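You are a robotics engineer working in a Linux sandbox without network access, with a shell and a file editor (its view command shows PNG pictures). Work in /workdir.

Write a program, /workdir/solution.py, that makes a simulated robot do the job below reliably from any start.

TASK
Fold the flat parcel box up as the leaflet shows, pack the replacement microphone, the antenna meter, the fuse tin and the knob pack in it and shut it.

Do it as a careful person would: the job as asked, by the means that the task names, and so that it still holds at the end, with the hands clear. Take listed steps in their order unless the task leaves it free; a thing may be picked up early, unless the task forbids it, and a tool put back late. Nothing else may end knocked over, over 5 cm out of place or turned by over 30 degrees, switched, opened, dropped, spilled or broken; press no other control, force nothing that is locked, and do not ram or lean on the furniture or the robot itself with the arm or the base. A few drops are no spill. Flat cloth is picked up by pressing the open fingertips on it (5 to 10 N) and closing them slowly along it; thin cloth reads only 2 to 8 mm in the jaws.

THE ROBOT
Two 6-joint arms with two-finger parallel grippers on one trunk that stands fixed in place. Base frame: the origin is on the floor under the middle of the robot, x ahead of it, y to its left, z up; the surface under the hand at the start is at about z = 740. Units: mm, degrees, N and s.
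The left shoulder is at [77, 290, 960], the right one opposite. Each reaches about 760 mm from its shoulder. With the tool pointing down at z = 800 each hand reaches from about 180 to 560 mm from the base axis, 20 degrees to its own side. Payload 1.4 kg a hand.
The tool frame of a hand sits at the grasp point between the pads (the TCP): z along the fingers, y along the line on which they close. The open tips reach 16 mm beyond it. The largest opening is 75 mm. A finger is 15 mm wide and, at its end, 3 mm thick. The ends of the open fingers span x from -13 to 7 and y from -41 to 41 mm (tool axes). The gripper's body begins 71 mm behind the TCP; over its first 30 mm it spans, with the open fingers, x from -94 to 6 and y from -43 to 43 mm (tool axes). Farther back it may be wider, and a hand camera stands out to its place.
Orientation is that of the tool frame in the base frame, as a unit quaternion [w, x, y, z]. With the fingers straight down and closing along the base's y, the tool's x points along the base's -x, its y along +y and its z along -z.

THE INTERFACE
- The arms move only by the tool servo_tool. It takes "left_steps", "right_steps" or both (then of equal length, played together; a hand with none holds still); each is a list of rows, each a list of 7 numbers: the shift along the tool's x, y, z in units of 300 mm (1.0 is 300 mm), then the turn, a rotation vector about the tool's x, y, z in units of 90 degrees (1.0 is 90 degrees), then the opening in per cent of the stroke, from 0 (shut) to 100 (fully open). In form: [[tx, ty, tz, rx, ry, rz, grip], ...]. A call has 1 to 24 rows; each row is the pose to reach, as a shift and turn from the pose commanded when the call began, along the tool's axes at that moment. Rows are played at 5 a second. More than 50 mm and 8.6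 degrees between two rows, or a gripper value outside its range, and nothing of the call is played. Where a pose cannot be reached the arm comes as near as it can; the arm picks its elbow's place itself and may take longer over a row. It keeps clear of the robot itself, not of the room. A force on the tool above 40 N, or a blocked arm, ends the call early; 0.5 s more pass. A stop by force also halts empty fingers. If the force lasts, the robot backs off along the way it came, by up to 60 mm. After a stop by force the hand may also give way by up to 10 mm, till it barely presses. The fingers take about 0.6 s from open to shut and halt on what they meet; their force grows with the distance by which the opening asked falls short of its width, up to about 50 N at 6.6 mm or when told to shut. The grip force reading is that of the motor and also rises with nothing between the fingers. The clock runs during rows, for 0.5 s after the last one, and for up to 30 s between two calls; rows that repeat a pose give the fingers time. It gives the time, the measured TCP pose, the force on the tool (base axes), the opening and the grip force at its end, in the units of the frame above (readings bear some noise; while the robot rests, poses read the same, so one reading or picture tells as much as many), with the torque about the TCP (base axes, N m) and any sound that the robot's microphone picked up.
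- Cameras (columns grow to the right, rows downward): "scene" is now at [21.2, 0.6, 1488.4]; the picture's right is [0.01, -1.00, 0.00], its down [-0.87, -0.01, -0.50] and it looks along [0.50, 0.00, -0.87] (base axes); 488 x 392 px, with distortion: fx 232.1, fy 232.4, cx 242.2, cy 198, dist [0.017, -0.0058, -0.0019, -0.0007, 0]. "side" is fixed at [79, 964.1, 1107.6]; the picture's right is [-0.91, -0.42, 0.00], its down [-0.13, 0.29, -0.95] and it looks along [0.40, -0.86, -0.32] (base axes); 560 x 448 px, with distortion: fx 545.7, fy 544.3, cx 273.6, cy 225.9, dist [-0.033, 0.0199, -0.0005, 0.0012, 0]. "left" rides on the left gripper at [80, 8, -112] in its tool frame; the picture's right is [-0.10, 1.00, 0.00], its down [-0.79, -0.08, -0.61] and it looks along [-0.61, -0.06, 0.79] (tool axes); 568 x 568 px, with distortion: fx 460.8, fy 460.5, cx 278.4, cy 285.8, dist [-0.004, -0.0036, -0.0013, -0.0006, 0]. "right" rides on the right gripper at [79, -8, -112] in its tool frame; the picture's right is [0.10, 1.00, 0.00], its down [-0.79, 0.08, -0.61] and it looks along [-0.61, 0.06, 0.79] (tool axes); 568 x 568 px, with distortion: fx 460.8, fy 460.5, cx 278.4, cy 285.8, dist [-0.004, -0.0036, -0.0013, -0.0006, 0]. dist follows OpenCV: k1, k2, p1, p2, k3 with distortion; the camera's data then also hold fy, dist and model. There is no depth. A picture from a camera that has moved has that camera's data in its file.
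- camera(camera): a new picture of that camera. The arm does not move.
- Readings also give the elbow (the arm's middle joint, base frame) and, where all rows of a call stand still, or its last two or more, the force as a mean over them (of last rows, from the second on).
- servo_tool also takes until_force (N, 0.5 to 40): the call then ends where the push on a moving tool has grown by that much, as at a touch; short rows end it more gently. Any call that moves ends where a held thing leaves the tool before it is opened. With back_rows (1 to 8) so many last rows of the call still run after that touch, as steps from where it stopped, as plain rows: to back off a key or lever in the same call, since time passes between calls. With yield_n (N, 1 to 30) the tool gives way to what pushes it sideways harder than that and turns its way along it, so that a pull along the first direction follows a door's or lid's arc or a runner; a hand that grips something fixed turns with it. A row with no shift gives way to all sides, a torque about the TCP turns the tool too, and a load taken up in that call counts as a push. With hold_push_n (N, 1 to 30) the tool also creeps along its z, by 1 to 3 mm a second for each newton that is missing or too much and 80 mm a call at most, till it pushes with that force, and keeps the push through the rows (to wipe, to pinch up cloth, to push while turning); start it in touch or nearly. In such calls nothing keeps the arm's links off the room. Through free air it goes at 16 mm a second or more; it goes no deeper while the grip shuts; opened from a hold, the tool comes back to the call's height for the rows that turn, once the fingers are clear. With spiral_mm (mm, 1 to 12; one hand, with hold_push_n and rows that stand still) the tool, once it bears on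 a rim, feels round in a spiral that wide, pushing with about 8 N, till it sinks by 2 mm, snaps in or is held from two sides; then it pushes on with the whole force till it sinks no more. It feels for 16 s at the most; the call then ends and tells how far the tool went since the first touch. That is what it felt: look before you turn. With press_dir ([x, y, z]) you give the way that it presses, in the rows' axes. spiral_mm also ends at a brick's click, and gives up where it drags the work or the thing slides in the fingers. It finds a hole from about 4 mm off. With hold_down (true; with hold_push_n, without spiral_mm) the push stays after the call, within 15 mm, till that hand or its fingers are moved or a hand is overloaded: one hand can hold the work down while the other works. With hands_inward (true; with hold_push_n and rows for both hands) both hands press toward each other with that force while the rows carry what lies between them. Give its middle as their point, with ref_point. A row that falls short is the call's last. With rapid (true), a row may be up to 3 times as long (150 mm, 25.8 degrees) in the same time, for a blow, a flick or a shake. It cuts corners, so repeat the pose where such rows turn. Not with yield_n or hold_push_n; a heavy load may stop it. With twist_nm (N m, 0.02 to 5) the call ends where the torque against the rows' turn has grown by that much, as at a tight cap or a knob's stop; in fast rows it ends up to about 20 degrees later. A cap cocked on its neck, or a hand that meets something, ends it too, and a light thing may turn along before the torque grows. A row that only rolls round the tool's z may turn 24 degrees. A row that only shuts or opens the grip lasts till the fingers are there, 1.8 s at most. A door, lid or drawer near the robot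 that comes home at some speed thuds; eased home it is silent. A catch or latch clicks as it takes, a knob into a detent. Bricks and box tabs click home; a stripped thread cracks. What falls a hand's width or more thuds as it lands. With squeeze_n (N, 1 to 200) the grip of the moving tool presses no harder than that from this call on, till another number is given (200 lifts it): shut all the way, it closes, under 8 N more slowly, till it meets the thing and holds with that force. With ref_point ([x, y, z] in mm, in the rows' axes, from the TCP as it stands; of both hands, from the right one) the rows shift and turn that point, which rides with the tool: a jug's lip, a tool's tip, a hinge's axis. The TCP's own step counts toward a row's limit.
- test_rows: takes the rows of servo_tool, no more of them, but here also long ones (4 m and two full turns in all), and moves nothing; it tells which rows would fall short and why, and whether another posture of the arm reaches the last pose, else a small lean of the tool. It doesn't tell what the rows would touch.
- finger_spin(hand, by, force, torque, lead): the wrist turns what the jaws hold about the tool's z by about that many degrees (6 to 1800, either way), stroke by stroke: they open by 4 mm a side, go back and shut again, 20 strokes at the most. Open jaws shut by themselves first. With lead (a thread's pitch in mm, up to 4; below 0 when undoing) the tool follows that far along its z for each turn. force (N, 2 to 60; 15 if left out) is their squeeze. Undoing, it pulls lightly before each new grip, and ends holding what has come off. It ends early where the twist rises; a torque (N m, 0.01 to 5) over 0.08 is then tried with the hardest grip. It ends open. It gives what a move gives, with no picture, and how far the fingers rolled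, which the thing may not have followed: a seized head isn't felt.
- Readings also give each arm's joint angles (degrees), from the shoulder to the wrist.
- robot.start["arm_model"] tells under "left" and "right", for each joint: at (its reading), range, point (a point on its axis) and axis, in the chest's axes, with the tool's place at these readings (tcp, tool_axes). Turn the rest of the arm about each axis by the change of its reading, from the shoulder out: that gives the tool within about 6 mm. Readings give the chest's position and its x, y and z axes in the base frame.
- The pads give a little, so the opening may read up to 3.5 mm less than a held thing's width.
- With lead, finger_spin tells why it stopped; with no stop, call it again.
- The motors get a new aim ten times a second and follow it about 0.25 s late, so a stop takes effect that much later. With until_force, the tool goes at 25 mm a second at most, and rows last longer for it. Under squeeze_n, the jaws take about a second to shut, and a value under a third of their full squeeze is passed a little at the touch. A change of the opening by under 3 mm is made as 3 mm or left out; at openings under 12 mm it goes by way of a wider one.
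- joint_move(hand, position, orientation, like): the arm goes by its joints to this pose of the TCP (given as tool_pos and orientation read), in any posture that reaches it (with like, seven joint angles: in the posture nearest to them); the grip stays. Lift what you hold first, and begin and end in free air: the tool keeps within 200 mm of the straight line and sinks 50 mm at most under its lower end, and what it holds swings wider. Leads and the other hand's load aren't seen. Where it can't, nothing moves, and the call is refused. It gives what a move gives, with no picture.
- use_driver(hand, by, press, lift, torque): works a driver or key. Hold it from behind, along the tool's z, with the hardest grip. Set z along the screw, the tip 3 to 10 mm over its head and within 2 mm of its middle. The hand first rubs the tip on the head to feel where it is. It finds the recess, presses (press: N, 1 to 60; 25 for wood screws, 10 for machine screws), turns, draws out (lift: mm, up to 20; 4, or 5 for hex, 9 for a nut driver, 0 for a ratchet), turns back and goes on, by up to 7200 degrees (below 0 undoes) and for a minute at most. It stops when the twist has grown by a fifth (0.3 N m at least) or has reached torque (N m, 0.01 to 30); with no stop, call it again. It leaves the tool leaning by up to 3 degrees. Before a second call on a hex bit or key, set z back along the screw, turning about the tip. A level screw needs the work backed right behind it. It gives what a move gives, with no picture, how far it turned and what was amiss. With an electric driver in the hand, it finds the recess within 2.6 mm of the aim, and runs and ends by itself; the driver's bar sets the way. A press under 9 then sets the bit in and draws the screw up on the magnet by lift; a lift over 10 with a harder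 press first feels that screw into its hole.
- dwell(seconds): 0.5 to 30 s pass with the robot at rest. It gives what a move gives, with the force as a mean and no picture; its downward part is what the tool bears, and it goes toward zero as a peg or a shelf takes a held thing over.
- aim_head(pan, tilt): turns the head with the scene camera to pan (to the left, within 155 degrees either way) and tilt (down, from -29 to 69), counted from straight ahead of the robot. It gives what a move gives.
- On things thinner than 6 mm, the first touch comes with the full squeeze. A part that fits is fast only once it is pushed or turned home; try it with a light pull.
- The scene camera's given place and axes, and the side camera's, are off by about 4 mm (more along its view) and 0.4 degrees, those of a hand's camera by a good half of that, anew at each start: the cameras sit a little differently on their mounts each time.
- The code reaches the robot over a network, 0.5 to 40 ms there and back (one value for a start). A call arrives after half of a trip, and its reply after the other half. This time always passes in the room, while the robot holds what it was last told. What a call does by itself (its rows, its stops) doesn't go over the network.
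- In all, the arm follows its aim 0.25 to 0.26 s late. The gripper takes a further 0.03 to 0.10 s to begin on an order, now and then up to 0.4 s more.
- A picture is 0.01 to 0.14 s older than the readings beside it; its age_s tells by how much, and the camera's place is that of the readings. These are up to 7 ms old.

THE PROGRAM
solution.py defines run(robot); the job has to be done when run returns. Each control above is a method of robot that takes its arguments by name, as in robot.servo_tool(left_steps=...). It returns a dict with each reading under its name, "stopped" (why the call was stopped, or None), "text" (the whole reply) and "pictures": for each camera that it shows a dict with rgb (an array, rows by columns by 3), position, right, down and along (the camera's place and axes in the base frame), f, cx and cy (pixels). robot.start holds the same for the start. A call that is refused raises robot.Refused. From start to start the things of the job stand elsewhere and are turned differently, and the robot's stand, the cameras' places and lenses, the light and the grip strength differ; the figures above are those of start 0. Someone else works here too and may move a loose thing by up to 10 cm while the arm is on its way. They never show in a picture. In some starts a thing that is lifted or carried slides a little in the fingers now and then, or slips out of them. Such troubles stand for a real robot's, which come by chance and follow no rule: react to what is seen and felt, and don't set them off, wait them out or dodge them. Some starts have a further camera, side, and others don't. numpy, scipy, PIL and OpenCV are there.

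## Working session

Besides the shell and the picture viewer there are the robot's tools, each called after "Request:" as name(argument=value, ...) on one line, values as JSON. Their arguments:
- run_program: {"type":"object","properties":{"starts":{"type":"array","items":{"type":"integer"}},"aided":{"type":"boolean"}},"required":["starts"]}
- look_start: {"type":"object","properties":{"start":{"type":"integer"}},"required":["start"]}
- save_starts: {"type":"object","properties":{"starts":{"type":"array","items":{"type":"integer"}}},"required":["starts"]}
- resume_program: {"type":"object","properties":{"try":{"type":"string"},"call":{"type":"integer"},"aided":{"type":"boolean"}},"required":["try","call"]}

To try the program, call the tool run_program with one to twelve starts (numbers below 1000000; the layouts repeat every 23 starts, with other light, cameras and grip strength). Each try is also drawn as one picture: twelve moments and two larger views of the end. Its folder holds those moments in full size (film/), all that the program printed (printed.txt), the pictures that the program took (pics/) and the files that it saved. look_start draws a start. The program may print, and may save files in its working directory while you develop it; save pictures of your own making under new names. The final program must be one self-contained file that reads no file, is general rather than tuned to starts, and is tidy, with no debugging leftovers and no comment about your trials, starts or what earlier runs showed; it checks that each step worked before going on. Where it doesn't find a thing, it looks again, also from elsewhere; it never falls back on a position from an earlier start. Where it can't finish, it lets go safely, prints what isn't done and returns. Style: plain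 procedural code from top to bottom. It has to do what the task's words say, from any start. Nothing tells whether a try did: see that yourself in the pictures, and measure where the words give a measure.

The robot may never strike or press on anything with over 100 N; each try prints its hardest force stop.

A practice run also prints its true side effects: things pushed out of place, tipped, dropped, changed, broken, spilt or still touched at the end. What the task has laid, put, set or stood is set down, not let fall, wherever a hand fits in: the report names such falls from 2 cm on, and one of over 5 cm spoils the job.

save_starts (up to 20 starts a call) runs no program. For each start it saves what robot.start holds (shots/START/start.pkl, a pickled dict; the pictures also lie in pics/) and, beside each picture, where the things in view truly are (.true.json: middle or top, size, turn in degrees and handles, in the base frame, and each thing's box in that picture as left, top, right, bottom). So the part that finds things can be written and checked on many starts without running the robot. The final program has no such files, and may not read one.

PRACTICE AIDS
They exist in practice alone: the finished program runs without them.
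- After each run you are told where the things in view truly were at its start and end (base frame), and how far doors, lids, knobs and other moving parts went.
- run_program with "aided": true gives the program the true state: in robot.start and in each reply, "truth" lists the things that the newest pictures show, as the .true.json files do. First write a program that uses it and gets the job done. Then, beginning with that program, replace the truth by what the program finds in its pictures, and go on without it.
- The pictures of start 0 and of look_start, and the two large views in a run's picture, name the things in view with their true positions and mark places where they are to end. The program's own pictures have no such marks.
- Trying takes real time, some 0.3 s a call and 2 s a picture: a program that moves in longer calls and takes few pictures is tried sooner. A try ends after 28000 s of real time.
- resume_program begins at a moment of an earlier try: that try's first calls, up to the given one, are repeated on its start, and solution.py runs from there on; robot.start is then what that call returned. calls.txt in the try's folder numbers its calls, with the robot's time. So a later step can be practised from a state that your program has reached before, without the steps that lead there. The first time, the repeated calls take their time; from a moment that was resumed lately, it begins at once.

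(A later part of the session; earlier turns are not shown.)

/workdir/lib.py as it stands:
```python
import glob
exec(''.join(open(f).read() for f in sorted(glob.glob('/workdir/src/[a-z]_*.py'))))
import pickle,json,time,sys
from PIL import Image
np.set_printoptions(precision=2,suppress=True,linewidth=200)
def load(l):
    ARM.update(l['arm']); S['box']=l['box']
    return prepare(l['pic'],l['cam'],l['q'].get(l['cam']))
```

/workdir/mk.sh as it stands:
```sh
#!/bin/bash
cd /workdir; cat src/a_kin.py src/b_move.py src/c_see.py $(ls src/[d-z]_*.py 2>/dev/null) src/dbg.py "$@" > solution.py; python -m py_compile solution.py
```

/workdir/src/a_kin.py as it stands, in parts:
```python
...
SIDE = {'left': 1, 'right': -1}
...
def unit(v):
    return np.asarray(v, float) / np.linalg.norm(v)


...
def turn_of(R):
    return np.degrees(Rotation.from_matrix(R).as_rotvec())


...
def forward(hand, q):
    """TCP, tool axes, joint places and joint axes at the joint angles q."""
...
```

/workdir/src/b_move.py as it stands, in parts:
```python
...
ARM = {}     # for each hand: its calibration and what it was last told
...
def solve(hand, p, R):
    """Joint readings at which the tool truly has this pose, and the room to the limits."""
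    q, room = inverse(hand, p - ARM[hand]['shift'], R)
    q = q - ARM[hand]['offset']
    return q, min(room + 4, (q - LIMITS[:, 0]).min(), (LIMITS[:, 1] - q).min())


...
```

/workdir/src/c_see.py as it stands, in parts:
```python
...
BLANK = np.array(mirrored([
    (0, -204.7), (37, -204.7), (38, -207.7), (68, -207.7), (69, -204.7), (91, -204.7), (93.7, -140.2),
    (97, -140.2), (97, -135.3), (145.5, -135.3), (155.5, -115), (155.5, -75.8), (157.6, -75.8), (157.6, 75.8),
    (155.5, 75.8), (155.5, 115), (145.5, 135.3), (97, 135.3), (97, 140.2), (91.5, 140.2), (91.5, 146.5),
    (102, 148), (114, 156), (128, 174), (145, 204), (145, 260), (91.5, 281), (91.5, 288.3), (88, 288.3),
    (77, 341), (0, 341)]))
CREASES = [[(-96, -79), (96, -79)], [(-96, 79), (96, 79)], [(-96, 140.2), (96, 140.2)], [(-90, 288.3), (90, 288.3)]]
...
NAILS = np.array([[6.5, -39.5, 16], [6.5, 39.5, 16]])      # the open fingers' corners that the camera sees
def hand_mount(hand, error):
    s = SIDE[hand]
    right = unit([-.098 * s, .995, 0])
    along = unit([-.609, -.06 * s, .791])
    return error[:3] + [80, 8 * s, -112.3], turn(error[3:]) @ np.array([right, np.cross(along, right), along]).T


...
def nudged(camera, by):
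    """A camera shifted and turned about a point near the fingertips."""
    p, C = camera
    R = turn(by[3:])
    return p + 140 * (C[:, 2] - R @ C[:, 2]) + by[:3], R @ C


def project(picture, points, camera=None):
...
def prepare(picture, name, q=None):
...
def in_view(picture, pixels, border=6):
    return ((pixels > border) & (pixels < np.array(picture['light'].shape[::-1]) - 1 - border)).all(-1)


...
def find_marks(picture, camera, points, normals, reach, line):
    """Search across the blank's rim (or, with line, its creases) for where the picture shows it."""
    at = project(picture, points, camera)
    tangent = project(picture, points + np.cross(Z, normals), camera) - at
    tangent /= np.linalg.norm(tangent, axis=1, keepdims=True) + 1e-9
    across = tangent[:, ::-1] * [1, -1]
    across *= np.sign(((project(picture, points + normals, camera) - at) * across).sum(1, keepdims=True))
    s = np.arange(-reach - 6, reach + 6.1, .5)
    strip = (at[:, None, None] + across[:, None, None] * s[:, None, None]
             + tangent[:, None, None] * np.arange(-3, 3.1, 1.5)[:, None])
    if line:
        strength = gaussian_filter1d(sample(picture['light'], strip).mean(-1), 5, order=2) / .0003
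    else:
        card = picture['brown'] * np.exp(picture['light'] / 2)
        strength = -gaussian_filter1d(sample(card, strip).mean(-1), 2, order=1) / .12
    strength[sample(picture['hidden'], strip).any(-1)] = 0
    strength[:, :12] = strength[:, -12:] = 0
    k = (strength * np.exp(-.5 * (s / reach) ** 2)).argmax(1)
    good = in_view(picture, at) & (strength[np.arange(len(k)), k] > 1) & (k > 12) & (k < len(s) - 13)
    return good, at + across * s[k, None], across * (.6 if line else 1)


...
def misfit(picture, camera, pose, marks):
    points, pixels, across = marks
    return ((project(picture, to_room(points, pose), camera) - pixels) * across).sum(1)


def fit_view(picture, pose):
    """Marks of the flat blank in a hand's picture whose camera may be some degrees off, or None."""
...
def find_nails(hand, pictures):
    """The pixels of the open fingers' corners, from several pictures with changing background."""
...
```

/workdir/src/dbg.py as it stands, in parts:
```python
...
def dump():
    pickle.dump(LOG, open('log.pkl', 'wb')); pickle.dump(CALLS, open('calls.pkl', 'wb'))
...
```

Request:
run_program(starts=[1,7,14,19], aided=true)

```text
start 1: the program ran to its end; ended at 169 s after 122 calls; force stops 0; side effects: none; picture: runs/015_start1/film.png
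truly, at the start (base frame, mm): flat parcel box middle [451.0, 212.0, 741.0], turned 4.0 degrees; replacement microphone middle [436.0, -262.0, 752.0], turned 78.0 degrees; flat parcel box inside top [451.0, 214.0, 743.0], turned 4.0 degrees; antenna meter middle [297.0, -62.0, 751.0], turned -165.0 degrees; fuse tin middle [442.0, -186.0, 749.0], turned -76.0 degrees; knob pack middle [541.0, -87.0, 750.0], turned 36.0 degrees; flat parcel box left front ear middle [332.0, 99.0, 741.0], turned to -0.0 degrees (shut 90.0, open 0.0); flat parcel box left side middle [324.0, 204.0, 741.0], turned to 0.0 degrees (shut 90.0, open 0.0); flat parcel box front wall middle [459.0, 103.0, 741.0], turned to -0.0 degrees (shut 90.0, open 0.0); flat parcel box wall top middle [461.0, 69.0, 741.0], turned to -0.0 degrees (shut 90.0, open 0.0); flat parcel box inner wall middle [463.0, 36.0, 741.0], turned to -0.0 degrees (shut 90.0, open 0.0); flat parcel box left back ear middle [317.0, 309.0, 741.0], turned to 0.0 degrees (shut 90.0, open 0.0); flat parcel box back wall middle [444.0, 322.0, 741.0], turned to -0.0 degrees (shut 90.0, open 0.0); flat parcel box right front ear middle [585.0, 116.0, 741.0], turned to -0.0 degrees (shut 90.0, open 0.0); flat parcel box right side middle [578.0, 221.0, 741.0], turned to -0.0 degrees (shut 90.0, open 0.0); flat parcel box left lid wing middle [321.0, 422.0, 741.0], turned to 0.0 degrees (shut 90.0, open 0.0)
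truly, at the end (base frame, mm): flat parcel box middle [451.0, 212.0, 742.0], turned 4.0 degrees; replacement microphone middle [436.0, -262.0, 752.0], turned 78.0 degrees; flat parcel box inside top [451.0, 214.0, 743.0], turned 4.0 degrees; antenna meter middle [297.0, -62.0, 751.0], turned -165.0 degrees; fuse tin middle [442.0, -186.0, 749.0], turned -76.0 degrees; knob pack middle [541.0, -87.0, 750.0], turned 36.0 degrees; flat parcel box left lid wing middle [322.0, 422.0, 742.0], turned to 0.0 degrees (shut 90.0, open 0.0); flat parcel box left back ear middle [317.0, 309.0, 742.0], turned to 0.0 degrees (shut 90.0, open 0.0); flat parcel box lid flap middle [430.0, 526.0, 742.0], turned to 0.0 degrees (shut 90.0, open 0.0); flat parcel box lid middle [437.0, 426.0, 741.0], turned to 0.0 degrees (shut 90.0, open 0.0); flat parcel box back wall middle [444.0, 322.0, 742.0], turned to 0.0 degrees (shut 90.0, open 0.0); flat parcel box left side middle [324.0, 204.0, 742.0], turned to 0.0 degrees (shut 90.0, open 0.0); flat parcel box right lid wing middle [552.0, 437.0, 742.0], turned to 0.0 degrees (shut 90.0, open 0.0); flat parcel box right back ear middle [571.0, 325.0, 742.0], turned to 0.0 degrees (shut 90.0, open 0.0); flat parcel box left front ear middle [331.0, 99.0, 742.0], turned to 0.0 degrees (shut 90.0, open 0.0)
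truly, parts that move: flat parcel box left front ear turns from 90 (shut) to 0 (open) degrees: -0 at the start, -0 to -0 on the way, 0 at the end; flat parcel box left side turns from 90 (shut) to 0 (open) degrees: 0 at the start, 0 to 0 on the way, 0 at the end; flat parcel box front wall turns from 90 (shut) to 0 (open) degrees: -0 at the start, -0.1 to -0 on the way, -0.1 at the end; flat parcel box wall top turns from 90 (shut) to 0 (open) degrees: -0 at the start, -0 to -0 on the way, -0 at the end; flat parcel box inner wall turns from 90 (shut) to 0 (open) degrees: -0 at the start, -0 to 0.1 on the way, 0.1 at the end; flat parcel box left back ear turns from 90 (shut) to 0 (open) degrees: 0 at the start, 0 to 0 on the way, 0 at the end; flat parcel box back wall turns from 90 (shut) to 0 (open) degrees: -0 at the start, -0 to -0 on the way, 0 at the end; flat parcel box right front ear turns from 90 (shut) to 0 (open) degrees: -0 at the start, -0 to -0 on the way, 0 at the end
[453.  215.2   3.7]  box [451, 212, 741] 4 0
left 7 0.9576659330671893
right 7 0.8132580688659125
[454.91 214.12   4.34]  box [451, 212, 741] 4 0
left [ 0.09 -0.81  1.96 -3.98  1.48  1.02] [-2.88 -1.38  3.15] [-0.75  0.96  3.17 -0.01 -0.55 -0.14] [0.65 1.14 0.89 0.85 1.07 1.01] [-0.22  0.17 -0.23 -0.01 -0.19 -0.23]
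right [ 0.04  0.91  0.18 -3.54 -0.3  -5.08] [-4.72  1.57  7.24] [-0.1   1.46  1.9   0.07 -0.14 -0.32] [0.52 1.32 1.01 1.1  1.19 0.77] [-0.08  0.23 -0.22 -0.42 -0.04 -0.13]
MARK cal call 79 t 107.1
[86]  l [-59.4  -0.1  13.5] e [ 0.6 -0.1 -0.5] r [ 0.  -0.1  0.2] F [ 2 -2 -1] op 0.0 36.5  box [451, 212, 741] 4 0
[88]  l [-59.8  -1.2   1.9] e [ 0.2 -1.2 -0.1] r [ 0.1 -0.5  0. ] F [ 0 -1  8] op 0.0 36.8  box [451, 212, 741] 4 0
[97]  l [40.1 -0.9 13.6] e [ 0.1 -0.9 -0.4] r [-0.1 -0.  -0.3] F [ 0  0 -1] op 0.0 36.7  box [451, 212, 741] 4 0
[99]  l [37.2  0.3  1.5] e [-2.8  0.3 -0.5] r [-0.   0.5 -0.2] F [ 0 -1  7] op 0.0 36.4  box [451, 212, 741] 4 0
[105]  l [ -0.2 180.2  14.9] e [-0.2  0.2  0.9] r [-0.2 -0.  -0.3] F [-1  1  1] op 0.0 37.1  box [451, 212, 741] 4 0
[107]  l [ -0.7 179.4   1.9] e [-0.7 -0.6 -0.1] r [-0.2 -0.1 -0.3] F [ 2  2 10] op 0.0 36.8  box [451, 212, 742] 4 0
[117]  r [   4.3 -169.3   20.2] e [4.3 0.7 6.2] r [ 0.7 -0.7 -0.4] F [ 2  1 -1] op 0.0 38.8  box [451, 212, 742] 4 0
[119]  r [   2.5 -171.     3.4] e [ 2.5 -1.   1.4] r [ 0.2 -0.2 -0.3] F [ 0  0 10] op 0.0 39.0  box [451, 212, 742] 4 0

start 7: the program ran to its end; ended at 160 s after 107 calls; force stops 0; side effects: none; picture: runs/015_start7/film.png
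truly, at the start (base frame, mm): flat parcel box middle [440.0, 136.0, 741.0], turned 7.0 degrees; replacement microphone middle [419.0, -250.0, 752.0], turned -96.0 degrees; flat parcel box inside top [440.0, 138.0, 743.0], turned 7.0 degrees; antenna meter middle [541.0, -155.0, 751.0], turned 112.0 degrees; fuse tin middle [448.0, -146.0, 749.0], turned 87.0 degrees; knob pack middle [325.0, -83.0, 750.0], turned -172.0 degrees; flat parcel box left side middle [314.0, 121.0, 741.0], turned to 0.0 degrees (shut 90.0, open 0.0); flat parcel box left front ear middle [326.0, 17.0, 741.0], turned to -0.0 degrees (shut 90.0, open 0.0); flat parcel box left back ear middle [302.0, 226.0, 741.0], turned to 0.0 degrees (shut 90.0, open 0.0); flat parcel box inner wall middle [461.0, -40.0, 741.0], turned to -0.0 degrees (shut 90.0, open 0.0); flat parcel box front wall middle [453.0, 27.0, 741.0], turned to -0.0 degrees (shut 90.0, open 0.0); flat parcel box back wall middle [427.0, 245.0, 741.0], turned to -0.0 degrees (shut 90.0, open 0.0); flat parcel box wall top middle [457.0, -7.0, 741.0], turned to -0.0 degrees (shut 90.0, open 0.0); flat parcel box left lid wing middle [300.0, 339.0, 741.0], turned to 0.0 degrees (shut 90.0, open 0.0); flat parcel box right side middle [566.0, 151.0, 741.0], turned to -0.0 degrees (shut 90.0, open 0.0); flat parcel box lid middle [415.0, 349.0, 741.0], turned to 0.0 degrees (shut 90.0, open 0.0)
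truly, at the end (base frame, mm): flat parcel box middle [440.0, 136.0, 742.0], turned 7.0 degrees; replacement microphone middle [419.0, -250.0, 752.0], turned -96.0 degrees; flat parcel box inside top [440.0, 138.0, 743.0], turned 7.0 degrees; antenna meter middle [541.0, -155.0, 751.0], turned 112.0 degrees; fuse tin middle [448.0, -146.0, 749.0], turned 87.0 degrees; knob pack middle [325.0, -83.0, 750.0], turned -172.0 degrees; flat parcel box left lid wing middle [300.0, 339.0, 742.0], turned to 0.0 degrees (shut 90.0, open 0.0); flat parcel box lid flap middle [403.0, 448.0, 742.0], turned to 0.0 degrees (shut 90.0, open 0.0); flat parcel box lid middle [415.0, 349.0, 741.0], turned to 0.0 degrees (shut 90.0, open 0.0); flat parcel box left back ear middle [302.0, 226.0, 742.0], turned to 0.0 degrees (shut 90.0, open 0.0); flat parcel box back wall middle [427.0, 245.0, 742.0], turned to -0.0 degrees (shut 90.0, open 0.0); flat parcel box right lid wing middle [529.0, 366.0, 742.0], turned to 0.0 degrees (shut 90.0, open 0.0); flat parcel box left side middle [314.0, 121.0, 742.0], turned to 0.0 degrees (shut 90.0, open 0.0); flat parcel box right back ear middle [554.0, 255.0, 742.0], turned to 0.0 degrees (shut 90.0, open 0.0)
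truly, parts that move: flat parcel box left side turns from 90 (shut) to 0 (open) degrees: 0 at the start, 0 to 0 on the way, 0 at the end; flat parcel box left front ear turns from 90 (shut) to 0 (open) degrees: -0 at the start, -0 to -0 on the way, 0 at the end; flat parcel box left back ear turns from 90 (shut) to 0 (open) degrees: 0 at the start, 0 to 0 on the way, 0 at the end; flat parcel box inner wall turns from 90 (shut) to 0 (open) degrees: -0 at the start, -0 to -0 on the way, 0 at the end; flat parcel box front wall turns from 90 (shut) to 0 (open) degrees: -0 at the start, -0 to -0 on the way, -0 at the end; flat parcel box back wall turns from 90 (shut) to 0 (open) degrees: -0 at the start, -0.1 to -0 on the way, -0 at the end; flat parcel box wall top turns from 90 (shut) to 0 (open) degrees: -0 at the start, -0 to -0 on the way, -0 at the end; flat parcel box left lid wing turns from 90 (shut) to 0 (open) degrees: 0 at the start, 0 to 0 on the way, 0 at the end
[437.9 146.2   7. ]  box [440, 136, 741] 7 0
left 7 0.7864408268829914
right 7 0.7762564486242914
[438.44 134.26   7.04]  box [440, 136, 741] 7 0
left [-0.35  0.18  0.22 -3.52 -0.51  3.86] [-14.49   0.03   2.74] [ 2.12 -1.07 -0.49 -0.16 -0.73 -0.07] [0.5  1.23 0.93 0.93 1.11 0.9 ] [ 0.05 -0.07 -0.02 -0.11 -0.13 -0.1 ]
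right [ 0.04 -0.07  0.62  1.96  1.68 -0.05] [8.66 0.31 0.44] [ 1.99 -0.42 -0.21 -0.19 -0.4  -0.3 ] [0.39 1.34 0.99 0.86 1.05 0.64] [-0.04 -0.    0.01 -0.29  0.18 -0.1 ]
MARK cal call 65 t 95.3
[72]  l [-59.8  -0.2  14.3] e [ 0.2 -0.2  0.3] r [-0.1 -0.  -0.2] F [ 2 -3 -2] op 0.0 36.9  box [440, 136, 741] 7 0
[74]  l [-61.   -0.9   2.1] e [-1.  -0.9  0.1] r [-0.3  0.3 -0.1] F [0 0 9] op 0.0 36.7  box [440, 136, 741] 7 0
[81]  l [40.   0.4 14.4] e [0.  0.4 0.4] r [0.1 0.  0. ] F [-3  0  0] op 0.0 36.7  box [440, 136, 741] 7 0
[83]  l [40.   0.3  1.4] e [-0.   0.3 -0.6] r [-0.3  0.2  0.1] F [0 1 9] op 0.0 37.0  box [440, 136, 741] 7 0
[91]  l [  1.8 181.   15. ] e [1.8 1.  1. ] r [ 0.1 -0.3  0.1] F [-1  0 -2] op 0.0 36.8  box [440, 136, 741] 7 0
[93]  l [  1.5 180.    1.1] e [ 1.5 -0.  -0.9] r [ 0.2 -0.3 -0. ] F [1 0 8] op 0.0 36.9  box [440, 136, 742] 7 0
[103]  r [  -0.4 -168.7   14.4] e [-0.4  1.3  0.4] r [0.3 0.1 0. ] F [ 1  1 -1] op 0.0 40.8  box [440, 136, 742] 7 0
[105]  r [  -1.7 -169.4    3.6] e [-1.7  0.6  1.6] r [0.2 0.3 0. ] F [-1  0 10] op 0.0 41.2  box [440, 136, 742] 7 0

start 14: the program crashed; ended at 149 s after 111 calls; force stops 0; side effects: none; picture: runs/015_start14/film.png
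truly, at the start (base frame, mm): flat parcel box middle [488.0, 291.0, 741.0], turned 19.0 degrees; replacement microphone middle [410.0, -54.0, 752.0], turned 62.0 degrees; flat parcel box inside top [488.0, 293.0, 743.0], turned 19.0 degrees; antenna meter middle [684.0, -102.0, 751.0], turned 68.0 degrees; fuse tin middle [649.0, 29.0, 749.0], turned -142.0 degrees; knob pack middle [546.0, 7.0, 750.0], turned -72.0 degrees; flat parcel box left side middle [368.0, 250.0, 741.0], turned to 0.0 degrees (shut 90.0, open 0.0); flat parcel box left front ear middle [402.0, 150.0, 741.0], turned to -0.0 degrees (shut 90.0, open 0.0); flat parcel box left back ear middle [334.0, 349.0, 741.0], turned to 0.0 degrees (shut 90.0, open 0.0); flat parcel box front wall middle [524.0, 187.0, 741.0], turned to -0.0 degrees (shut 90.0, open 0.0); flat parcel box back wall middle [453.0, 395.0, 741.0], turned to -0.0 degrees (shut 90.0, open 0.0); flat parcel box wall top middle [535.0, 155.0, 741.0], turned to -0.0 degrees (shut 90.0, open 0.0); flat parcel box left lid wing middle [308.0, 460.0, 741.0], turned to 0.0 degrees (shut 90.0, open 0.0); flat parcel box inner wall middle [546.0, 124.0, 741.0], turned to -0.0 degrees (shut 90.0, open 0.0); flat parcel box lid middle [419.0, 494.0, 741.0], turned to 0.0 degrees (shut 90.0, open 0.0); flat parcel box right side middle [609.0, 332.0, 741.0], turned to -0.0 degrees (shut 90.0, open 0.0)
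truly, at the end (base frame, mm): flat parcel box middle [488.0, 291.0, 742.0], turned 19.0 degrees; replacement microphone middle [410.0, -54.0, 752.0], turned 62.0 degrees; flat parcel box inside top [488.0, 293.0, 743.0], turned 19.0 degrees; antenna meter middle [684.0, -102.0, 751.0], turned 68.0 degrees; fuse tin middle [649.0, 29.0, 749.0], turned -142.0 degrees; knob pack middle [546.0, 7.0, 750.0], turned -72.0 degrees; flat parcel box left lid wing middle [308.0, 460.0, 742.0], turned to 0.0 degrees (shut 90.0, open 0.0); flat parcel box left back ear middle [334.0, 349.0, 742.0], turned to 0.0 degrees (shut 90.0, open 0.0); flat parcel box lid middle [419.0, 494.0, 741.0], turned to 0.0 degrees (shut 90.0, open 0.0); flat parcel box lid flap middle [386.0, 588.0, 742.0], turned to 0.0 degrees (shut 90.0, open 0.0); flat parcel box back wall middle [453.0, 395.0, 742.0], turned to -0.0 degrees (shut 90.0, open 0.0); flat parcel box left side middle [368.0, 250.0, 742.0], turned to 0.0 degrees (shut 90.0, open 0.0); flat parcel box right lid wing middle [527.0, 535.0, 742.0], turned to 0.0 degrees (shut 90.0, open 0.0); flat parcel box right back ear middle [574.0, 432.0, 742.0], turned to 0.0 degrees (shut 90.0, open 0.0); flat parcel box left front ear middle [402.0, 150.0, 742.0], turned to 0.0 degrees (shut 90.0, open 0.0); flat parcel box right side middle [609.0, 332.0, 742.0], turned to 0.0 degrees (shut 90.0, open 0.0)
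truly, parts that move: flat parcel box left side turns from 90 (shut) to 0 (open) degrees: 0 at the start, 0 to 0 on the way, 0 at the end; flat parcel box left front ear turns from 90 (shut) to 0 (open) degrees: -0 at the start, -0 to -0 on the way, 0 at the end; flat parcel box left back ear turns from 90 (shut) to 0 (open) degrees: 0 at the start, 0 to 0 on the way, 0 at the end; flat parcel box front wall turns from 90 (shut) to 0 (open) degrees: -0 at the start, -0 to -0 on the way, 0 at the end; flat parcel box back wall turns from 90 (shut) to 0 (open) degrees: -0 at the start, -0 to -0 on the way, -0 at the end; flat parcel box wall top turns from 90 (shut) to 0 (open) degrees: -0 at the start, -0 to -0 on the way, -0 at the end; flat parcel box left lid wing turns from 90 (shut) to 0 (open) degrees: 0 at the start, 0 to 0 on the way, 0 at the end; flat parcel box inner wall turns from 90 (shut) to 0 (open) degrees: -0 at the start, -0 to -0 on the way, -0 at the end
[487.1 279.6  18.8]  box [488, 291, 741] 19 0
left 7 0.7017556024409216
right 7 0.6100632303971776
[491.34 287.4   18.8 ]  box [488, 291, 741] 19 0
left [-0.19 -0.14 -0.01 -3.11 -1.96 -0.9 ] [-9.17  0.58  0.52] [ 0.55 -0.09  1.55 -0.1  -0.4   0.06] [0.46 1.26 0.76 0.63 1.16 0.67] [ 0.06  0.07 -0.08 -0.07  0.07  0.13]
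right [-1.05  0.77 -0.68 -0.64 -1.12 -0.15] [-7.95 -1.01  0.54] [-1.93 -0.46  1.57  0.06 -0.26 -0.04] [0.67 1.68 0.61 0.6  1.17 0.8 ] [-0.11 -0.18 -0.56  0.23  0.12  0.  ]
MARK cal call 79 t 106.1
[87]  l [-60.5  -1.8  13.3] e [-0.5 -1.8 -0.7] r [ 0.1  0.1 -0.5] F [ 3 -2 -2] op 0.0 40.6  box [488, 291, 741] 19 0
[89]  l [-62.7  -3.1   1.4] e [-2.7 -3.1 -0.6] r [-0.4  0.6 -0.4] F [0 1 8] op 0.0 39.6  box [488, 291, 741] 19 0
[98]  l [37.3  1.6 12.9] e [-2.7  1.6 -1.1] r [0.2 0.6 0.1] F [ 2  0 -2] op 0.0 40.0  box [488, 291, 741] 19 0
[100]  l [35.9  0.8  1.3] e [-4.1  0.8 -0.7] r [ 0.1  0.7 -0. ] F [ 1  1 10] op 0.0 39.9  box [488, 291, 741] 19 0
[107]  l [ -0.3 180.3  14.3] e [-0.3  0.3  0.3] r [ 0.   0.1 -0. ] F [-3 -1  2] op 0.0 40.2  box [488, 291, 741] 19 0
[109]  l [  0.5 181.6   2.3] e [0.5 1.6 0.3] r [ 0.1 -0.1 -0.2] F [ 2 -1 10] op 0.0 39.6  box [488, 291, 741] 19 0
Traceback (most recent call last):
  File "solution.py", line 658, in run
    go_over(h, place(u, v, 50), R, 0); move(h, (place(u, v, 14), R)); settle(h); st(h)
    ~~~~~~~^^^^^^^^^^^^^^^^^^^^^^^^^^
  File "solution.py", line 556, in go_over
    return swing(hand, p, R, gap)
  File "solution.py", line 223, in swing
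    raise GiveUp('a pose is out of the %s arm\'s reach' % hand)
<run_path>.GiveUp: a pose is out of the right arm's reach

start 19: the program ran to its end; ended at 154 s after 108 calls; force stops 0; side effects: none; picture: runs/015_start19/film.png
truly, at the start (base frame, mm): flat parcel box middle [337.0, 122.0, 741.0], turned -5.0 degrees; replacement microphone middle [326.0, -179.0, 752.0], turned 104.0 degrees; flat parcel box inside top [337.0, 124.0, 743.0], turned -5.0 degrees; antenna meter middle [265.0, -308.0, 751.0], turned -165.0 degrees; fuse tin middle [443.0, -199.0, 749.0], turned 58.0 degrees; knob pack middle [375.0, -291.0, 750.0], turned 132.0 degrees; flat parcel box left front ear middle [202.0, 27.0, 741.0], turned to -0.0 degrees (shut 90.0, open 0.0); flat parcel box front wall middle [328.0, 13.0, 741.0], turned to -0.0 degrees (shut 90.0, open 0.0); flat parcel box wall top middle [325.0, -21.0, 741.0], turned to -0.0 degrees (shut 90.0, open 0.0); flat parcel box left side middle [210.0, 132.0, 741.0], turned to 0.0 degrees (shut 90.0, open 0.0); flat parcel box inner wall middle [322.0, -54.0, 741.0], turned to -0.0 degrees (shut 90.0, open 0.0); flat parcel box left back ear middle [218.0, 237.0, 741.0], turned to 0.0 degrees (shut 90.0, open 0.0); flat parcel box right front ear middle [455.0, 7.0, 741.0], turned to -0.0 degrees (shut 90.0, open 0.0); flat parcel box back wall middle [345.0, 232.0, 741.0], turned to -0.0 degrees (shut 90.0, open 0.0); flat parcel box right side middle [463.0, 112.0, 741.0], turned to -0.0 degrees (shut 90.0, open 0.0); flat parcel box right back ear middle [472.0, 217.0, 741.0], turned to 0.0 degrees (shut 90.0, open 0.0)
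truly, at the end (base frame, mm): flat parcel box middle [337.0, 122.0, 742.0], turned -5.0 degrees; replacement microphone middle [326.0, -179.0, 752.0], turned 104.0 degrees; flat parcel box inside top [337.0, 124.0, 743.0], turned -5.0 degrees; antenna meter middle [265.0, -308.0, 751.0], turned -165.0 degrees; fuse tin middle [443.0, -199.0, 749.0], turned 58.0 degrees; knob pack middle [375.0, -291.0, 750.0], turned 132.0 degrees; flat parcel box lid flap middle [362.0, 435.0, 741.0], turned to 0.0 degrees (shut 90.0, open 0.0); flat parcel box left lid wing middle [239.0, 349.0, 742.0], turned to 0.0 degrees (shut 90.0, open 0.0); flat parcel box lid middle [354.0, 336.0, 741.0], turned to 0.0 degrees (shut 90.0, open 0.0); flat parcel box left back ear middle [218.0, 237.0, 742.0], turned to 0.0 degrees (shut 90.0, open 0.0); flat parcel box back wall middle [345.0, 232.0, 742.0], turned to -0.0 degrees (shut 90.0, open 0.0); flat parcel box right lid wing middle [469.0, 330.0, 742.0], turned to 0.0 degrees (shut 90.0, open 0.0); flat parcel box right back ear middle [472.0, 217.0, 742.0], turned to 0.0 degrees (shut 90.0, open 0.0); flat parcel box left side middle [210.0, 132.0, 742.0], turned to 0.0 degrees (shut 90.0, open 0.0)
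truly, parts that move: flat parcel box left front ear turns from 90 (shut) to 0 (open) degrees: -0 at the start, -0 to -0 on the way, 0 at the end; flat parcel box front wall turns from 90 (shut) to 0 (open) degrees: -0 at the start, -0 to -0 on the way, -0 at the end; flat parcel box wall top turns from 90 (shut) to 0 (open) degrees: -0 at the start, -0 to -0 on the way, -0 at the end; flat parcel box left side turns from 90 (shut) to 0 (open) degrees: 0 at the start, 0 to 0 on the way, 0 at the end; flat parcel box inner wall turns from 90 (shut) to 0 (open) degrees: -0 at the start, -0 to -0 on the way, 0 at the end; flat parcel box left back ear turns from 90 (shut) to 0 (open) degrees: 0 at the start, 0 to 0 on the way, 0 at the end; flat parcel box right front ear turns from 90 (shut) to 0 (open) degrees: -0 at the start, -0 to -0 on the way, 0 at the end; flat parcel box back wall turns from 90 (shut) to 0 (open) degrees: -0 at the start, -0 to -0 on the way, -0 at the end
[340.1 126.1  -4.7]  box [337, 122, 741] -5 0
left 7 0.7164964334412612
right 6 0.563102293321651
[335.43 120.69  -4.23]  box [337, 122, 741] -5 0
left [ 0.21  0.47  3.44 -2.16 -0.11  1.48] [12.58  0.26 12.26] [ 4.25  0.16 -0.62 -0.27 -0.8  -0.3 ] [0.51 0.69 1.06 0.59 0.9  0.8 ] [-0.06  0.43 -0.03 -0.03 -0.13  0.  ]
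right [ 0.19 -0.04  0.1   1.54  0.45  0.92] [ 7.02 -0.01 -0.36] [-1.67 -1.1   5.9   0.03 -0.39  0.13] [0.54 1.05 0.88 0.67 1.02 1.24] [ 0.03  0.1  -0.16  0.08 -0.04 -0.12]
MARK cal call 68 t 93.2
[76]  l [-61.4   0.6  12.6] e [-1.4  0.6 -1.4] r [-0.   0.4 -0.1] F [ 1 -2 -1] op 0.0 36.4  box [337, 122, 741] -5 0
[78]  l [-60.5   0.2   4.8] e [-0.5  0.2  2.8] r [ 0.1 -0.1 -0.2] F [-2 -2 12] op 0.0 36.1  box [337, 122, 741] -5 0
[86]  l [40.3  0.2 14. ] e [ 0.3  0.2 -0. ] r [ 0.  -0.1  0.2] F [-4  0  1] op 0.0 36.6  box [337, 122, 741] -5 0
[88]  l [40.7 -0.4  2. ] e [ 0.7 -0.4  0. ] r [-0.3  0.   0.4] F [ 1 -1  7] op 0.0 36.8  box [337, 122, 741] -5 0
[94]  l [ -0.5 180.2  13.7] e [-0.5  0.2 -0.3] r [-0.2  0.1  0.1] F [1 0 1] op 0.0 36.2  box [337, 122, 741] -5 0
[96]  l [ -1.4 180.2   1.5] e [-1.4  0.2 -0.5] r [-0.2  0.1 -0. ] F [ 2  1 12] op 0.0 35.5  box [337, 122, 741] -5 0
[104]  r [   0.2 -169.9   13.5] e [ 0.2  0.1 -0.5] r [-0.   0.   0.2] F [-1  0 -2] op 0.0 36.1  box [337, 122, 742] -5 0
[106]  r [  -0.2 -168.4    5.9] e [-0.2  1.6  3.9] r [ 0.3 -0.2  0.4] F [-2 -1 13] op 0.0 36.3  box [337, 122, 742] -5 0
```

```bash
cd /workdir && cat > t5.py <<'E'
exec(open('lib.py').read())
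D=[]
for s in (1,7,14,19):
    L=pickle.load(open(f'runs/015_start{s}/log.pkl','rb')); A=L[-1]['arm']; box=L[-1]['box']
    for h in SIDE:
        V=[]
        for l in L:
            if l['cam']!=h: continue
            ARM.update(A);p=prepare(l['pic'],h,l['q'][h]);m=fit_view(p,box)
            if m is None: continue
            r=least_squares(lambda x:misfit(p,nudged(p['camera'],x),box,m),np.zeros(6),loss='cauchy',f_scale=.7)
            V.append(dict(q=l['q'][h],cam=nudged(p['camera'],r.x),H=r.jac.T@r.jac,res=np.median(np.abs(r.fun)),by=r.x,pic=p,way=l['arm'][h]['way'],m=m))
        n=find_nails(h,[v['pic'] for v in V])
        print(s,h,[round(v['res'],2) for v in V],n and n[2].ravel()); print(np.array([v['by'] for v in V]).std(0))
        for v in V: v['pic']={k:v['pic'][k] for k in ('f','fy','cx','cy','dist')}
        D.append((s,h,V,n and n[2],box))
pickle.dump(D,open('cal_views.pkl','wb'))
E
python t5.py
cat > t6.py <<'E'
exec(open('lib.py').read())
D=pickle.load(open('cal_views.pkl','rb'))
def grav(h,q):
    p,R,P,A=forward(h,q)
    ms=[(1.2,(P[1]+P[2])/2,1),(1.0,(P[2]+P[3])/2,2),(.45,(P[3]+P[4])/2,3),(.4,P[4],4),(.7,P[4]+R[:,2]*75,5)]
    return np.array([sum(np.cross(c-P[j],[0,0,-9.81*m])@A[j] for m,c,k in ms if k>=j)/1000 for j in range(6)])
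for s,h,V,n,box in D:
    for v in V: v['g']=grav(h,v['q']); v['W']=np.linalg.cholesky(np.linalg.inv(np.linalg.inv(v['H'])*9+np.diag([.4]*3+[.06]*3)**2)).T
sp=np.r_[[1.]*3,[3.]*3,15,15,15,[1.5]*3,[.25]*3,[.3]*4]
def res(x,G,d,links,raw=False):
    s,h,V,n,box=d;o=[]
    for v in V:
        q=v['q']+x[:6]+G[:6]*v['g']+G[6:12]*v['way']+G[21:27]*np.tanh(v['g']*8)
        p,R,P,A=forward(h,q); sp_,ax=hand_mount(h,x[9:15]+G[12:18]*[1,SIDE[h],1,SIDE[h],1,SIDE[h]])
        if links: p=p+x[15]*10*unit(P[2]-P[1])+x[16]*10*unit(P[3]-P[2])
        p=p+x[6:9]+R@sp_;C=R@ax;pt,Ct=v['cam']
        e=np.r_[p+140*C[:,2]-pt-140*Ct[:,2],turn_of(C@Ct.T)]
        o.append(e if raw else v['W']@e)
    if raw: return np.array(o)
    if n is not None: o.append((project(V[0]['pic'],NAILS+G[18:21]*[[1,-1,1],[1,1,1]],hand_mount(h,x[9:15]+G[12:18]*[1,SIDE[h],1,SIDE[h],1,SIDE[h]]))-n).ravel()/.7)
    return np.r_[np.concatenate(o),x/sp]
for name,idx,links in (('plain',[],0),('nail+mount',range(12,21),0),('+links',range(12,21),1),('+grav',[*range(6),*range(12,21)],0),('+back',range(21),0),('+gb',range(27),0)):
    m=np.zeros(27);m[list(idx)]=1
    f=lambda y:np.r_[np.concatenate([res(y[27+19*i:46+19*i],y[:27]*m,d,links) for i,d in enumerate(D)]),y[:27]/np.r_[[1]*12,[.5]*3,[.5]*3,[2]*3,[.5]*6]]
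    y=np.zeros(27+19*len(D))
    for it in range(3):
        r0=f(y);J=np.zeros((len(r0),len(y)))
        for j in range(27): 
            z=y.copy();z[j]+=1e-3;J[:,j]=(f(z)-r0)/1e-3
        k=0
        for i,d in enumerate(D):
            x=y[27+19*i:46+19*i];b=res(x,y[:27]*m,d,links)
            for j in range(19):
                z=x.copy();z[j]+=1e-3;J[k:k+len(b),27+19*i+j]=(res(z,y[:27]*m,d,links)-b)/1e-3
            k+=len(b)
        y-=np.linalg.lstsq(J,r0,rcond=None)[0]
    G=y[:27]*m;print(name,round((f(y)**2).sum()),np.vstack([res(y[27+19*i:46+19*i],G,d,links,True) for i,d in enumerate(D)]).std(0),'grav',G[:6],'back',G[6:12],'mount',G[12:18],'nail',G[18:21],'gb',G[21:])
    if name in('+back','+links'):
        for i,d in enumerate(D): print('   ',d[0],d[1],y[27+19*i:44+19*i])
E
python t6.py
```

```text
1 left [np.float64(0.29), np.float64(0.3), np.float64(0.08), np.float64(0.04), np.float64(0.29), np.float64(0.28), np.float64(0.3)] [147.7  232.85 399.71 211.85]
[1.07 1.4  1.16 0.33 0.48 0.22]
1 right [np.float64(0.29), np.float64(0.28), np.float64(0.29), np.float64(0.02), np.float64(0.04), np.float64(0.02), np.float64(0.28)] [150.56 213.1  397.42 235.85]
[0.6  0.74 1.1  0.18 0.18 0.17]
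7 left [np.float64(0.31), np.float64(0.47), np.float64(0.08), np.float64(0.06), np.float64(0.29), np.float64(0.02), np.float64(0.29)] [158.18 232.6  402.29 212.1 ]
[1.09 1.25 1.65 0.42 0.38 0.3 ]
7 right [np.float64(0.03), np.float64(0.31), np.float64(0.29), np.float64(0.06), np.float64(0.02), np.float64(0.02), np.float64(0.05)] [158.47 214.1  399.04 236.35]
[0.67 0.85 1.22 0.1  0.28 0.19]
14 left [np.float64(0.29), np.float64(0.29), np.float64(0.04), np.float64(0.03), np.float64(0.29), np.float64(0.02), np.float64(0.29)] [153.96 235.6  401.67 213.1 ]
[0.8  1.3  1.36 0.48 0.31 0.21]
14 right [np.float64(0.13), np.float64(0.3), np.float64(0.03), np.float64(0.04), np.float64(0.01), np.float64(0.01), np.float64(0.03)] [158.26 207.6  406.3  229.1 ]
[0.25 0.68 1.53 0.19 0.22 0.27]
19 left [np.float64(0.27), np.float64(0.26), np.float64(0.06), np.float64(0.29), np.float64(0.27), np.float64(0.29), np.float64(0.03)] [154.29 237.35 396.39 217.35]
[1.81 1.14 1.68 0.52 0.46 0.28]
19 right [np.float64(0.29), np.float64(0.28), np.float64(0.29), np.float64(0.04), np.float64(0.1), np.float64(0.31)] [156.13 214.6  410.65 236.1 ]
[0.75 0.86 1.24 0.23 0.19 0.1 ]
plain 699 [1.11 1.13 1.48 0.3  0.31 0.2 ] grav [0. 0. 0. 0. 0. 0.] back [0. 0. 0. 0. 0. 0.] mount [0. 0. 0. 0. 0. 0.] nail [0. 0. 0.] gb [0. 0. 0. 0. 0. 0.]
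nail+mount 596 [1.03 0.84 1.46 0.28 0.31 0.2 ] grav [0. 0. 0. 0. 0. 0.] back [0. 0. 0. 0. 0. 0.] mount [-0.29  0.09  0.38 -0.04 -0.28  0.06] nail [-0.53 -0.51 -1.45] gb [-0. -0. -0. -0.  0. -0.]
+links 454 [0.75 0.9  1.28 0.32 0.3  0.19] grav [0. 0. 0. 0. 0. 0.] back [0. 0. 0. 0. 0. 0.] mount [-0.4   0.12 -0.64 -0.05 -0.26  0.04] nail [-1.5  -0.08 -2.21] gb [ 0.  0. -0.  0.  0. -0.]
    1 left [-0.12 -0.64  1.32 -3.72  1.42  0.86 -2.08 -3.22  0.64 -2.07  0.46  0.91 -0.12  0.03 -0.25 -0.26 -0.31]
    1 right [-0.04  1.17  0.69 -4.28 -0.16 -5.   -1.3   7.35 11.81 -0.45  1.18 -0.43 -0.05  0.07 -0.33 -0.62 -0.15]
    7 left [ -0.41  -0.14   0.57  -3.97  -0.43   3.81 -12.25  -1.79  -0.64   0.53  -1.45  -2.69  -0.17  -0.09  -0.17  -0.12  -0.45]
    7 right [ 0.03 -0.12  1.27  1.39  1.83  0.14 12.03  4.49  2.08  1.81 -1.15 -2.59 -0.31 -0.22 -0.41 -0.39 -0.13]
    14 left [-0.26 -0.52 -0.14 -3.03 -1.92 -0.85 -7.03 -0.28 -5.24 -0.89 -0.32 -0.74 -0.13  0.21  0.08 -0.12 -0.39]
    14 right [-0.75 -0.09 -0.2  -0.25 -0.8   0.19 -2.56  2.2  -8.56 -2.28 -1.04 -0.83 -0.12 -0.05 -0.09  0.09 -0.4 ]
    19 left [-0.01  0.68  2.28 -1.52  0.06  1.26 12.29 -2.43  6.2   2.13  0.23 -2.88 -0.16  0.   -0.32 -0.19 -0.69]
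    19 right [ 0.48  0.03 -0.2   1.47  0.6   1.31  8.78  0.39 -7.2  -2.41 -1.13  3.47 -0.09 -0.02  0.17  0.03 -0.45]
+grav 513 [0.95 0.83 1.47 0.28 0.34 0.19] grav [ 0.    0.02  0.17 -0.15  0.72 -0.  ] back [-0. -0. -0.  0.  0.  0.] mount [-0.21  0.12  0.38 -0.03 -0.32  0.03] nail [-0.93 -0.25 -0.65] gb [-0.  0.  0.  0. -0.  0.]
+back 441 [0.94 0.82 1.38 0.26 0.33 0.19] grav [ 0.    0.03  0.2  -0.08  0.71  0.  ] back [-0.02 -0.06 -0.01  0.06 -0.01  0.13] mount [-0.25  0.11  0.31 -0.04 -0.29  0.03] nail [-0.9  -0.27 -0.85] gb [-0.  0. -0. -0.  0. -0.]
    1 left [-0.12 -1.55  1.36 -3.9   1.44  0.86 -2.29 -2.92  1.71 -1.98  0.61  1.98 -0.07  0.05 -0.17 -0.    0.  ]
    1 right [-0.07 -0.76  0.11 -2.98 -0.13 -5.12 -3.35  6.03  1.23 -0.48  0.99  0.57 -0.14  0.17 -0.25  0.   -0.  ]
    7 left [ -0.19  -0.73   0.98  -4.85  -0.37   3.98 -12.57  -0.17   5.53   0.71  -1.57  -1.52  -0.22  -0.11  -0.16   0.    -0.  ]
    7 right [-0.04 -1.02  0.7   1.87  1.81  0.05 11.32  4.71 -0.57  2.29 -1.09 -1.63 -0.3  -0.3  -0.34 -0.   -0.  ]
    14 left [-0.27 -1.24  0.07 -3.61 -1.95 -0.98 -7.99 -0.4  -0.95 -0.84 -0.49  0.31 -0.2   0.25  0.07 -0.    0.  ]
    14 right [-0.76 -0.53 -0.69 -0.74 -0.73  0.19 -5.02 -0.34 -2.88 -2.38 -1.2   0.29 -0.19  0.05 -0.1   0.    0.  ]
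    19 left [ 0.09  0.41  3.33 -3.27 -0.06  1.35 11.98 -0.67 16.86  2.64 -0.07 -1.74 -0.27 -0.15 -0.29 -0.    0.  ]
    19 right [ 0.6  -0.17 -0.3   0.69  0.59  1.48  7.92 -1.75  0.35 -2.24 -1.23  4.56 -0.13 -0.04  0.13  0.    0.  ]
+gb 434 [0.94 0.83 1.38 0.26 0.34 0.19] grav [ 0.    0.05  0.17  0.03  0.69 -0.  ] back [-0.02 -0.07 -0.01  0.05 -0.01  0.13] mount [-0.27  0.11  0.33 -0.03 -0.29  0.03] nail [-0.85 -0.31 -0.93] gb [ 0.   -0.69  0.58 -0.02  0.01 -0.  ]
```

```bash
cd /workdir && python - <<'E'
c=open('src/c_see.py').read()
c=c.replace("""    good = in_view(picture, at) & (strength[np.arange(len(k)), k] > 1) & (k > 12) & (k < len(s) - 13)
    return good, at + across * s[k, None], across * (.6 if line else 1)""","""    before, peak, after = (strength[np.arange(len(k)), k + i] for i in (-1, 0, 1))
    good = in_view(picture, at) & (peak > 1) & (np.minimum(before, after) > 0)
    shift = s[k] + np.clip((after - before) / np.maximum(2 * peak - before - after, 1e-6), -2, 2) / 4
    return good, at + across * shift[:, None], across * (.6 if line else 1)""")
open('src/c_see.py','w').write(c)
E
python t5.py >/dev/null; cat > t7.py <<'E'
exec(open('lib.py').read())
D=pickle.load(open('cal_views.pkl','rb'))
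# segment table (symmetric)
segs=[(a,b,0) for a,b in zip(BLANK[:-1],BLANK[1:]) if np.linalg.norm(b-a)>=8 and a[0]+b[0]>0]+[(np.array(a,float),np.array(b,float),1) for a,b in CREASES if a[0]+b[0]>=0]
def which(pts,line):
    q=np.c_[np.abs(pts[:,0]),pts[:,1]];d=[]
    for a,b,k in segs:
        t=np.clip((q-a)@(b-a)/((b-a)@(b-a)),0,1);d.append(np.linalg.norm(q-a-t[:,None]*(b-a),axis=1)+100*(line!=k))
    return np.argmin(d,0)
NS=np.array([unit([(b-a)[1],-(b-a)[0]]) for a,b,k in segs]);n=len(segs)
H=np.zeros((n+2,n+2));g=np.zeros(n+2);cnt=np.zeros(n)
for s,h,V,_,box in D:
  for v in V:
    pts,px,ac=v['m'];line=(np.linalg.norm(ac,axis=1)<.9).astype(int);w=which(pts,line)
    r=misfit(v['pic'],v['cam'],box,v['m'])
    Jc=np.array([(misfit(v['pic'],nudged(v['cam'],e*1e-2),box,v['m'])-r)/1e-2 for e in np.eye(6)]).T
    d=np.c_[NS[w]*np.c_[np.sign(pts[:,0]),np.ones(len(w))],np.zeros(len(w))]
    Js=np.zeros((len(r),n+2));Js[np.arange(len(r)),w]=(misfit(v['pic'],v['cam'],box,(pts+d*.01,px,ac))-r)/.01
    dz=(misfit(v['pic'],v['cam'],box,(pts+[0,0,.01],px,ac))-r)/.01;Js[:,n]=dz*(1-line); Js[:,n+1]=1-line
    W=1/np.sqrt(1+(r/.8)**2);Jc*=W[:,None];Js*=W[:,None];r=r*W
    P=np.eye(len(r))-Jc@np.linalg.pinv(Jc);H+=Js.T@P@Js;g+=Js.T@P@r;cnt+=np.bincount(w,minlength=n)
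pri=np.ones(n+2)*.5
for i,(a,b,k) in enumerate(segs):
    if k and (abs(a[1])==79 or a[0]==96.5 or a[1]in(140.2,288.3)): pri[i]=300
x=-np.linalg.solve(H+np.diag(pri),g)
for (a,b,k),N,d,c in zip(segs,NS,x,cnt): print(a,b,k,N*d,int(c))
print(x[n:])
print([round(v['res'],2) for d in D for v in d[2]][:30])
E
python t7.py
```

```text
[   0.  -204.7] [  37.  -204.7] 0 [ 0.   -0.92] 500
[  38.  -207.7] [  68.  -207.7] 0 [ 0.   -0.88] 412
[  69.  -204.7] [  91.  -204.7] 0 [ 0.   -0.89] 250
[  91.  -204.7] [  93.7 -140.2] 0 [ 0.21 -0.01] 852
[  97.  -135.3] [ 145.5 -135.3] 0 [ 0.   -0.21] 505
[ 145.5 -135.3] [ 155.5 -115. ] 0 [ 0.21 -0.1 ] 187
[ 155.5 -115. ] [155.5 -75.8] 0 [ 0.16 -0.  ] 299
[157.6 -75.8] [157.6  75.8] 0 [-0.04  0.  ] 1505
[155.5  75.8] [155.5 115. ] 0 [ 0.03 -0.  ] 314
[155.5 115. ] [145.5 135.3] 0 [0.27 0.13] 173
[145.5 135.3] [ 97.  135.3] 0 [0.   0.47] 379
[ 91.5 146.5] [102. 148.] 0 [-0.04  0.29] 67
[102. 148.] [114. 156.] 0 [-0.23  0.35] 111
[114. 156.] [128. 174.] 0 [ 0.01 -0.01] 153
[128. 174.] [145. 204.] 0 [ 0.01 -0.01] 200
[145. 204.] [145. 260.] 0 [-0.22  0.  ] 241
[145. 260.] [ 91.5 281. ] 0 [0.39 1.  ] 263
[ 88.  288.3] [ 77. 341.] 0 [-1.12 -0.23] 259
[ 77. 341.] [  0. 341.] 0 [0.  0.4] 313
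[-96. -79.] [ 96. -79.] 1 [ 0.   -0.07] 1159
[-96.  79.] [96. 79.] 1 [-0.    0.09] 781
[-96.  140.2] [ 96.  140.2] 1 [ 0.   -0.01] 652
[-90.  288.3] [ 90.  288.3] 1 [ 0.   -0.01] 204
[ 96.5 -76. ] [96.5 76. ] 1 [-0.11  0.  ] 1544
[ 91.5 150. ] [ 91.5 280. ] 1 [ 0.12 -0.  ] 595
[ 36.  -71.4] [ 70.  -71.4] 1 [ 0.   -0.17] 401
[100.  -75.8] [154.  -75.8] 1 [-0.    0.61] 420
[ 98. -78.] [  98. -134.] 1 [0.72 0.  ] 571
[100.   75.8] [154.   75.8] 1 [ 0.   -0.26] 324
[98. 78.] [ 98. 134.] 1 [ 0.01 -0.  ] 390
[-0.4   0.41]
[np.float64(0.32), np.float64(0.33), np.float64(0.2), np.float64(0.18), np.float64(0.32), np.float64(0.23), np.float64(0.3), np.float64(0.26), np.float64(0.27), np.float64(0.27), np.float64(0.13), np.float64(0.13), np.float64(0.17), np.float64(0.21), np.float64(0.39), np.float64(0.48), np.float64(0.21), np.float64(0.23), np.float64(0.32), np.float64(0.19), np.float64(0.29), np.float64(0.18), np.float64(0.31), np.float64(0.27), np.float64(0.21), np.float64(0.17), np.float64(0.17), np.float64(0.23), np.float64(0.28), np.float64(0.36)]
```

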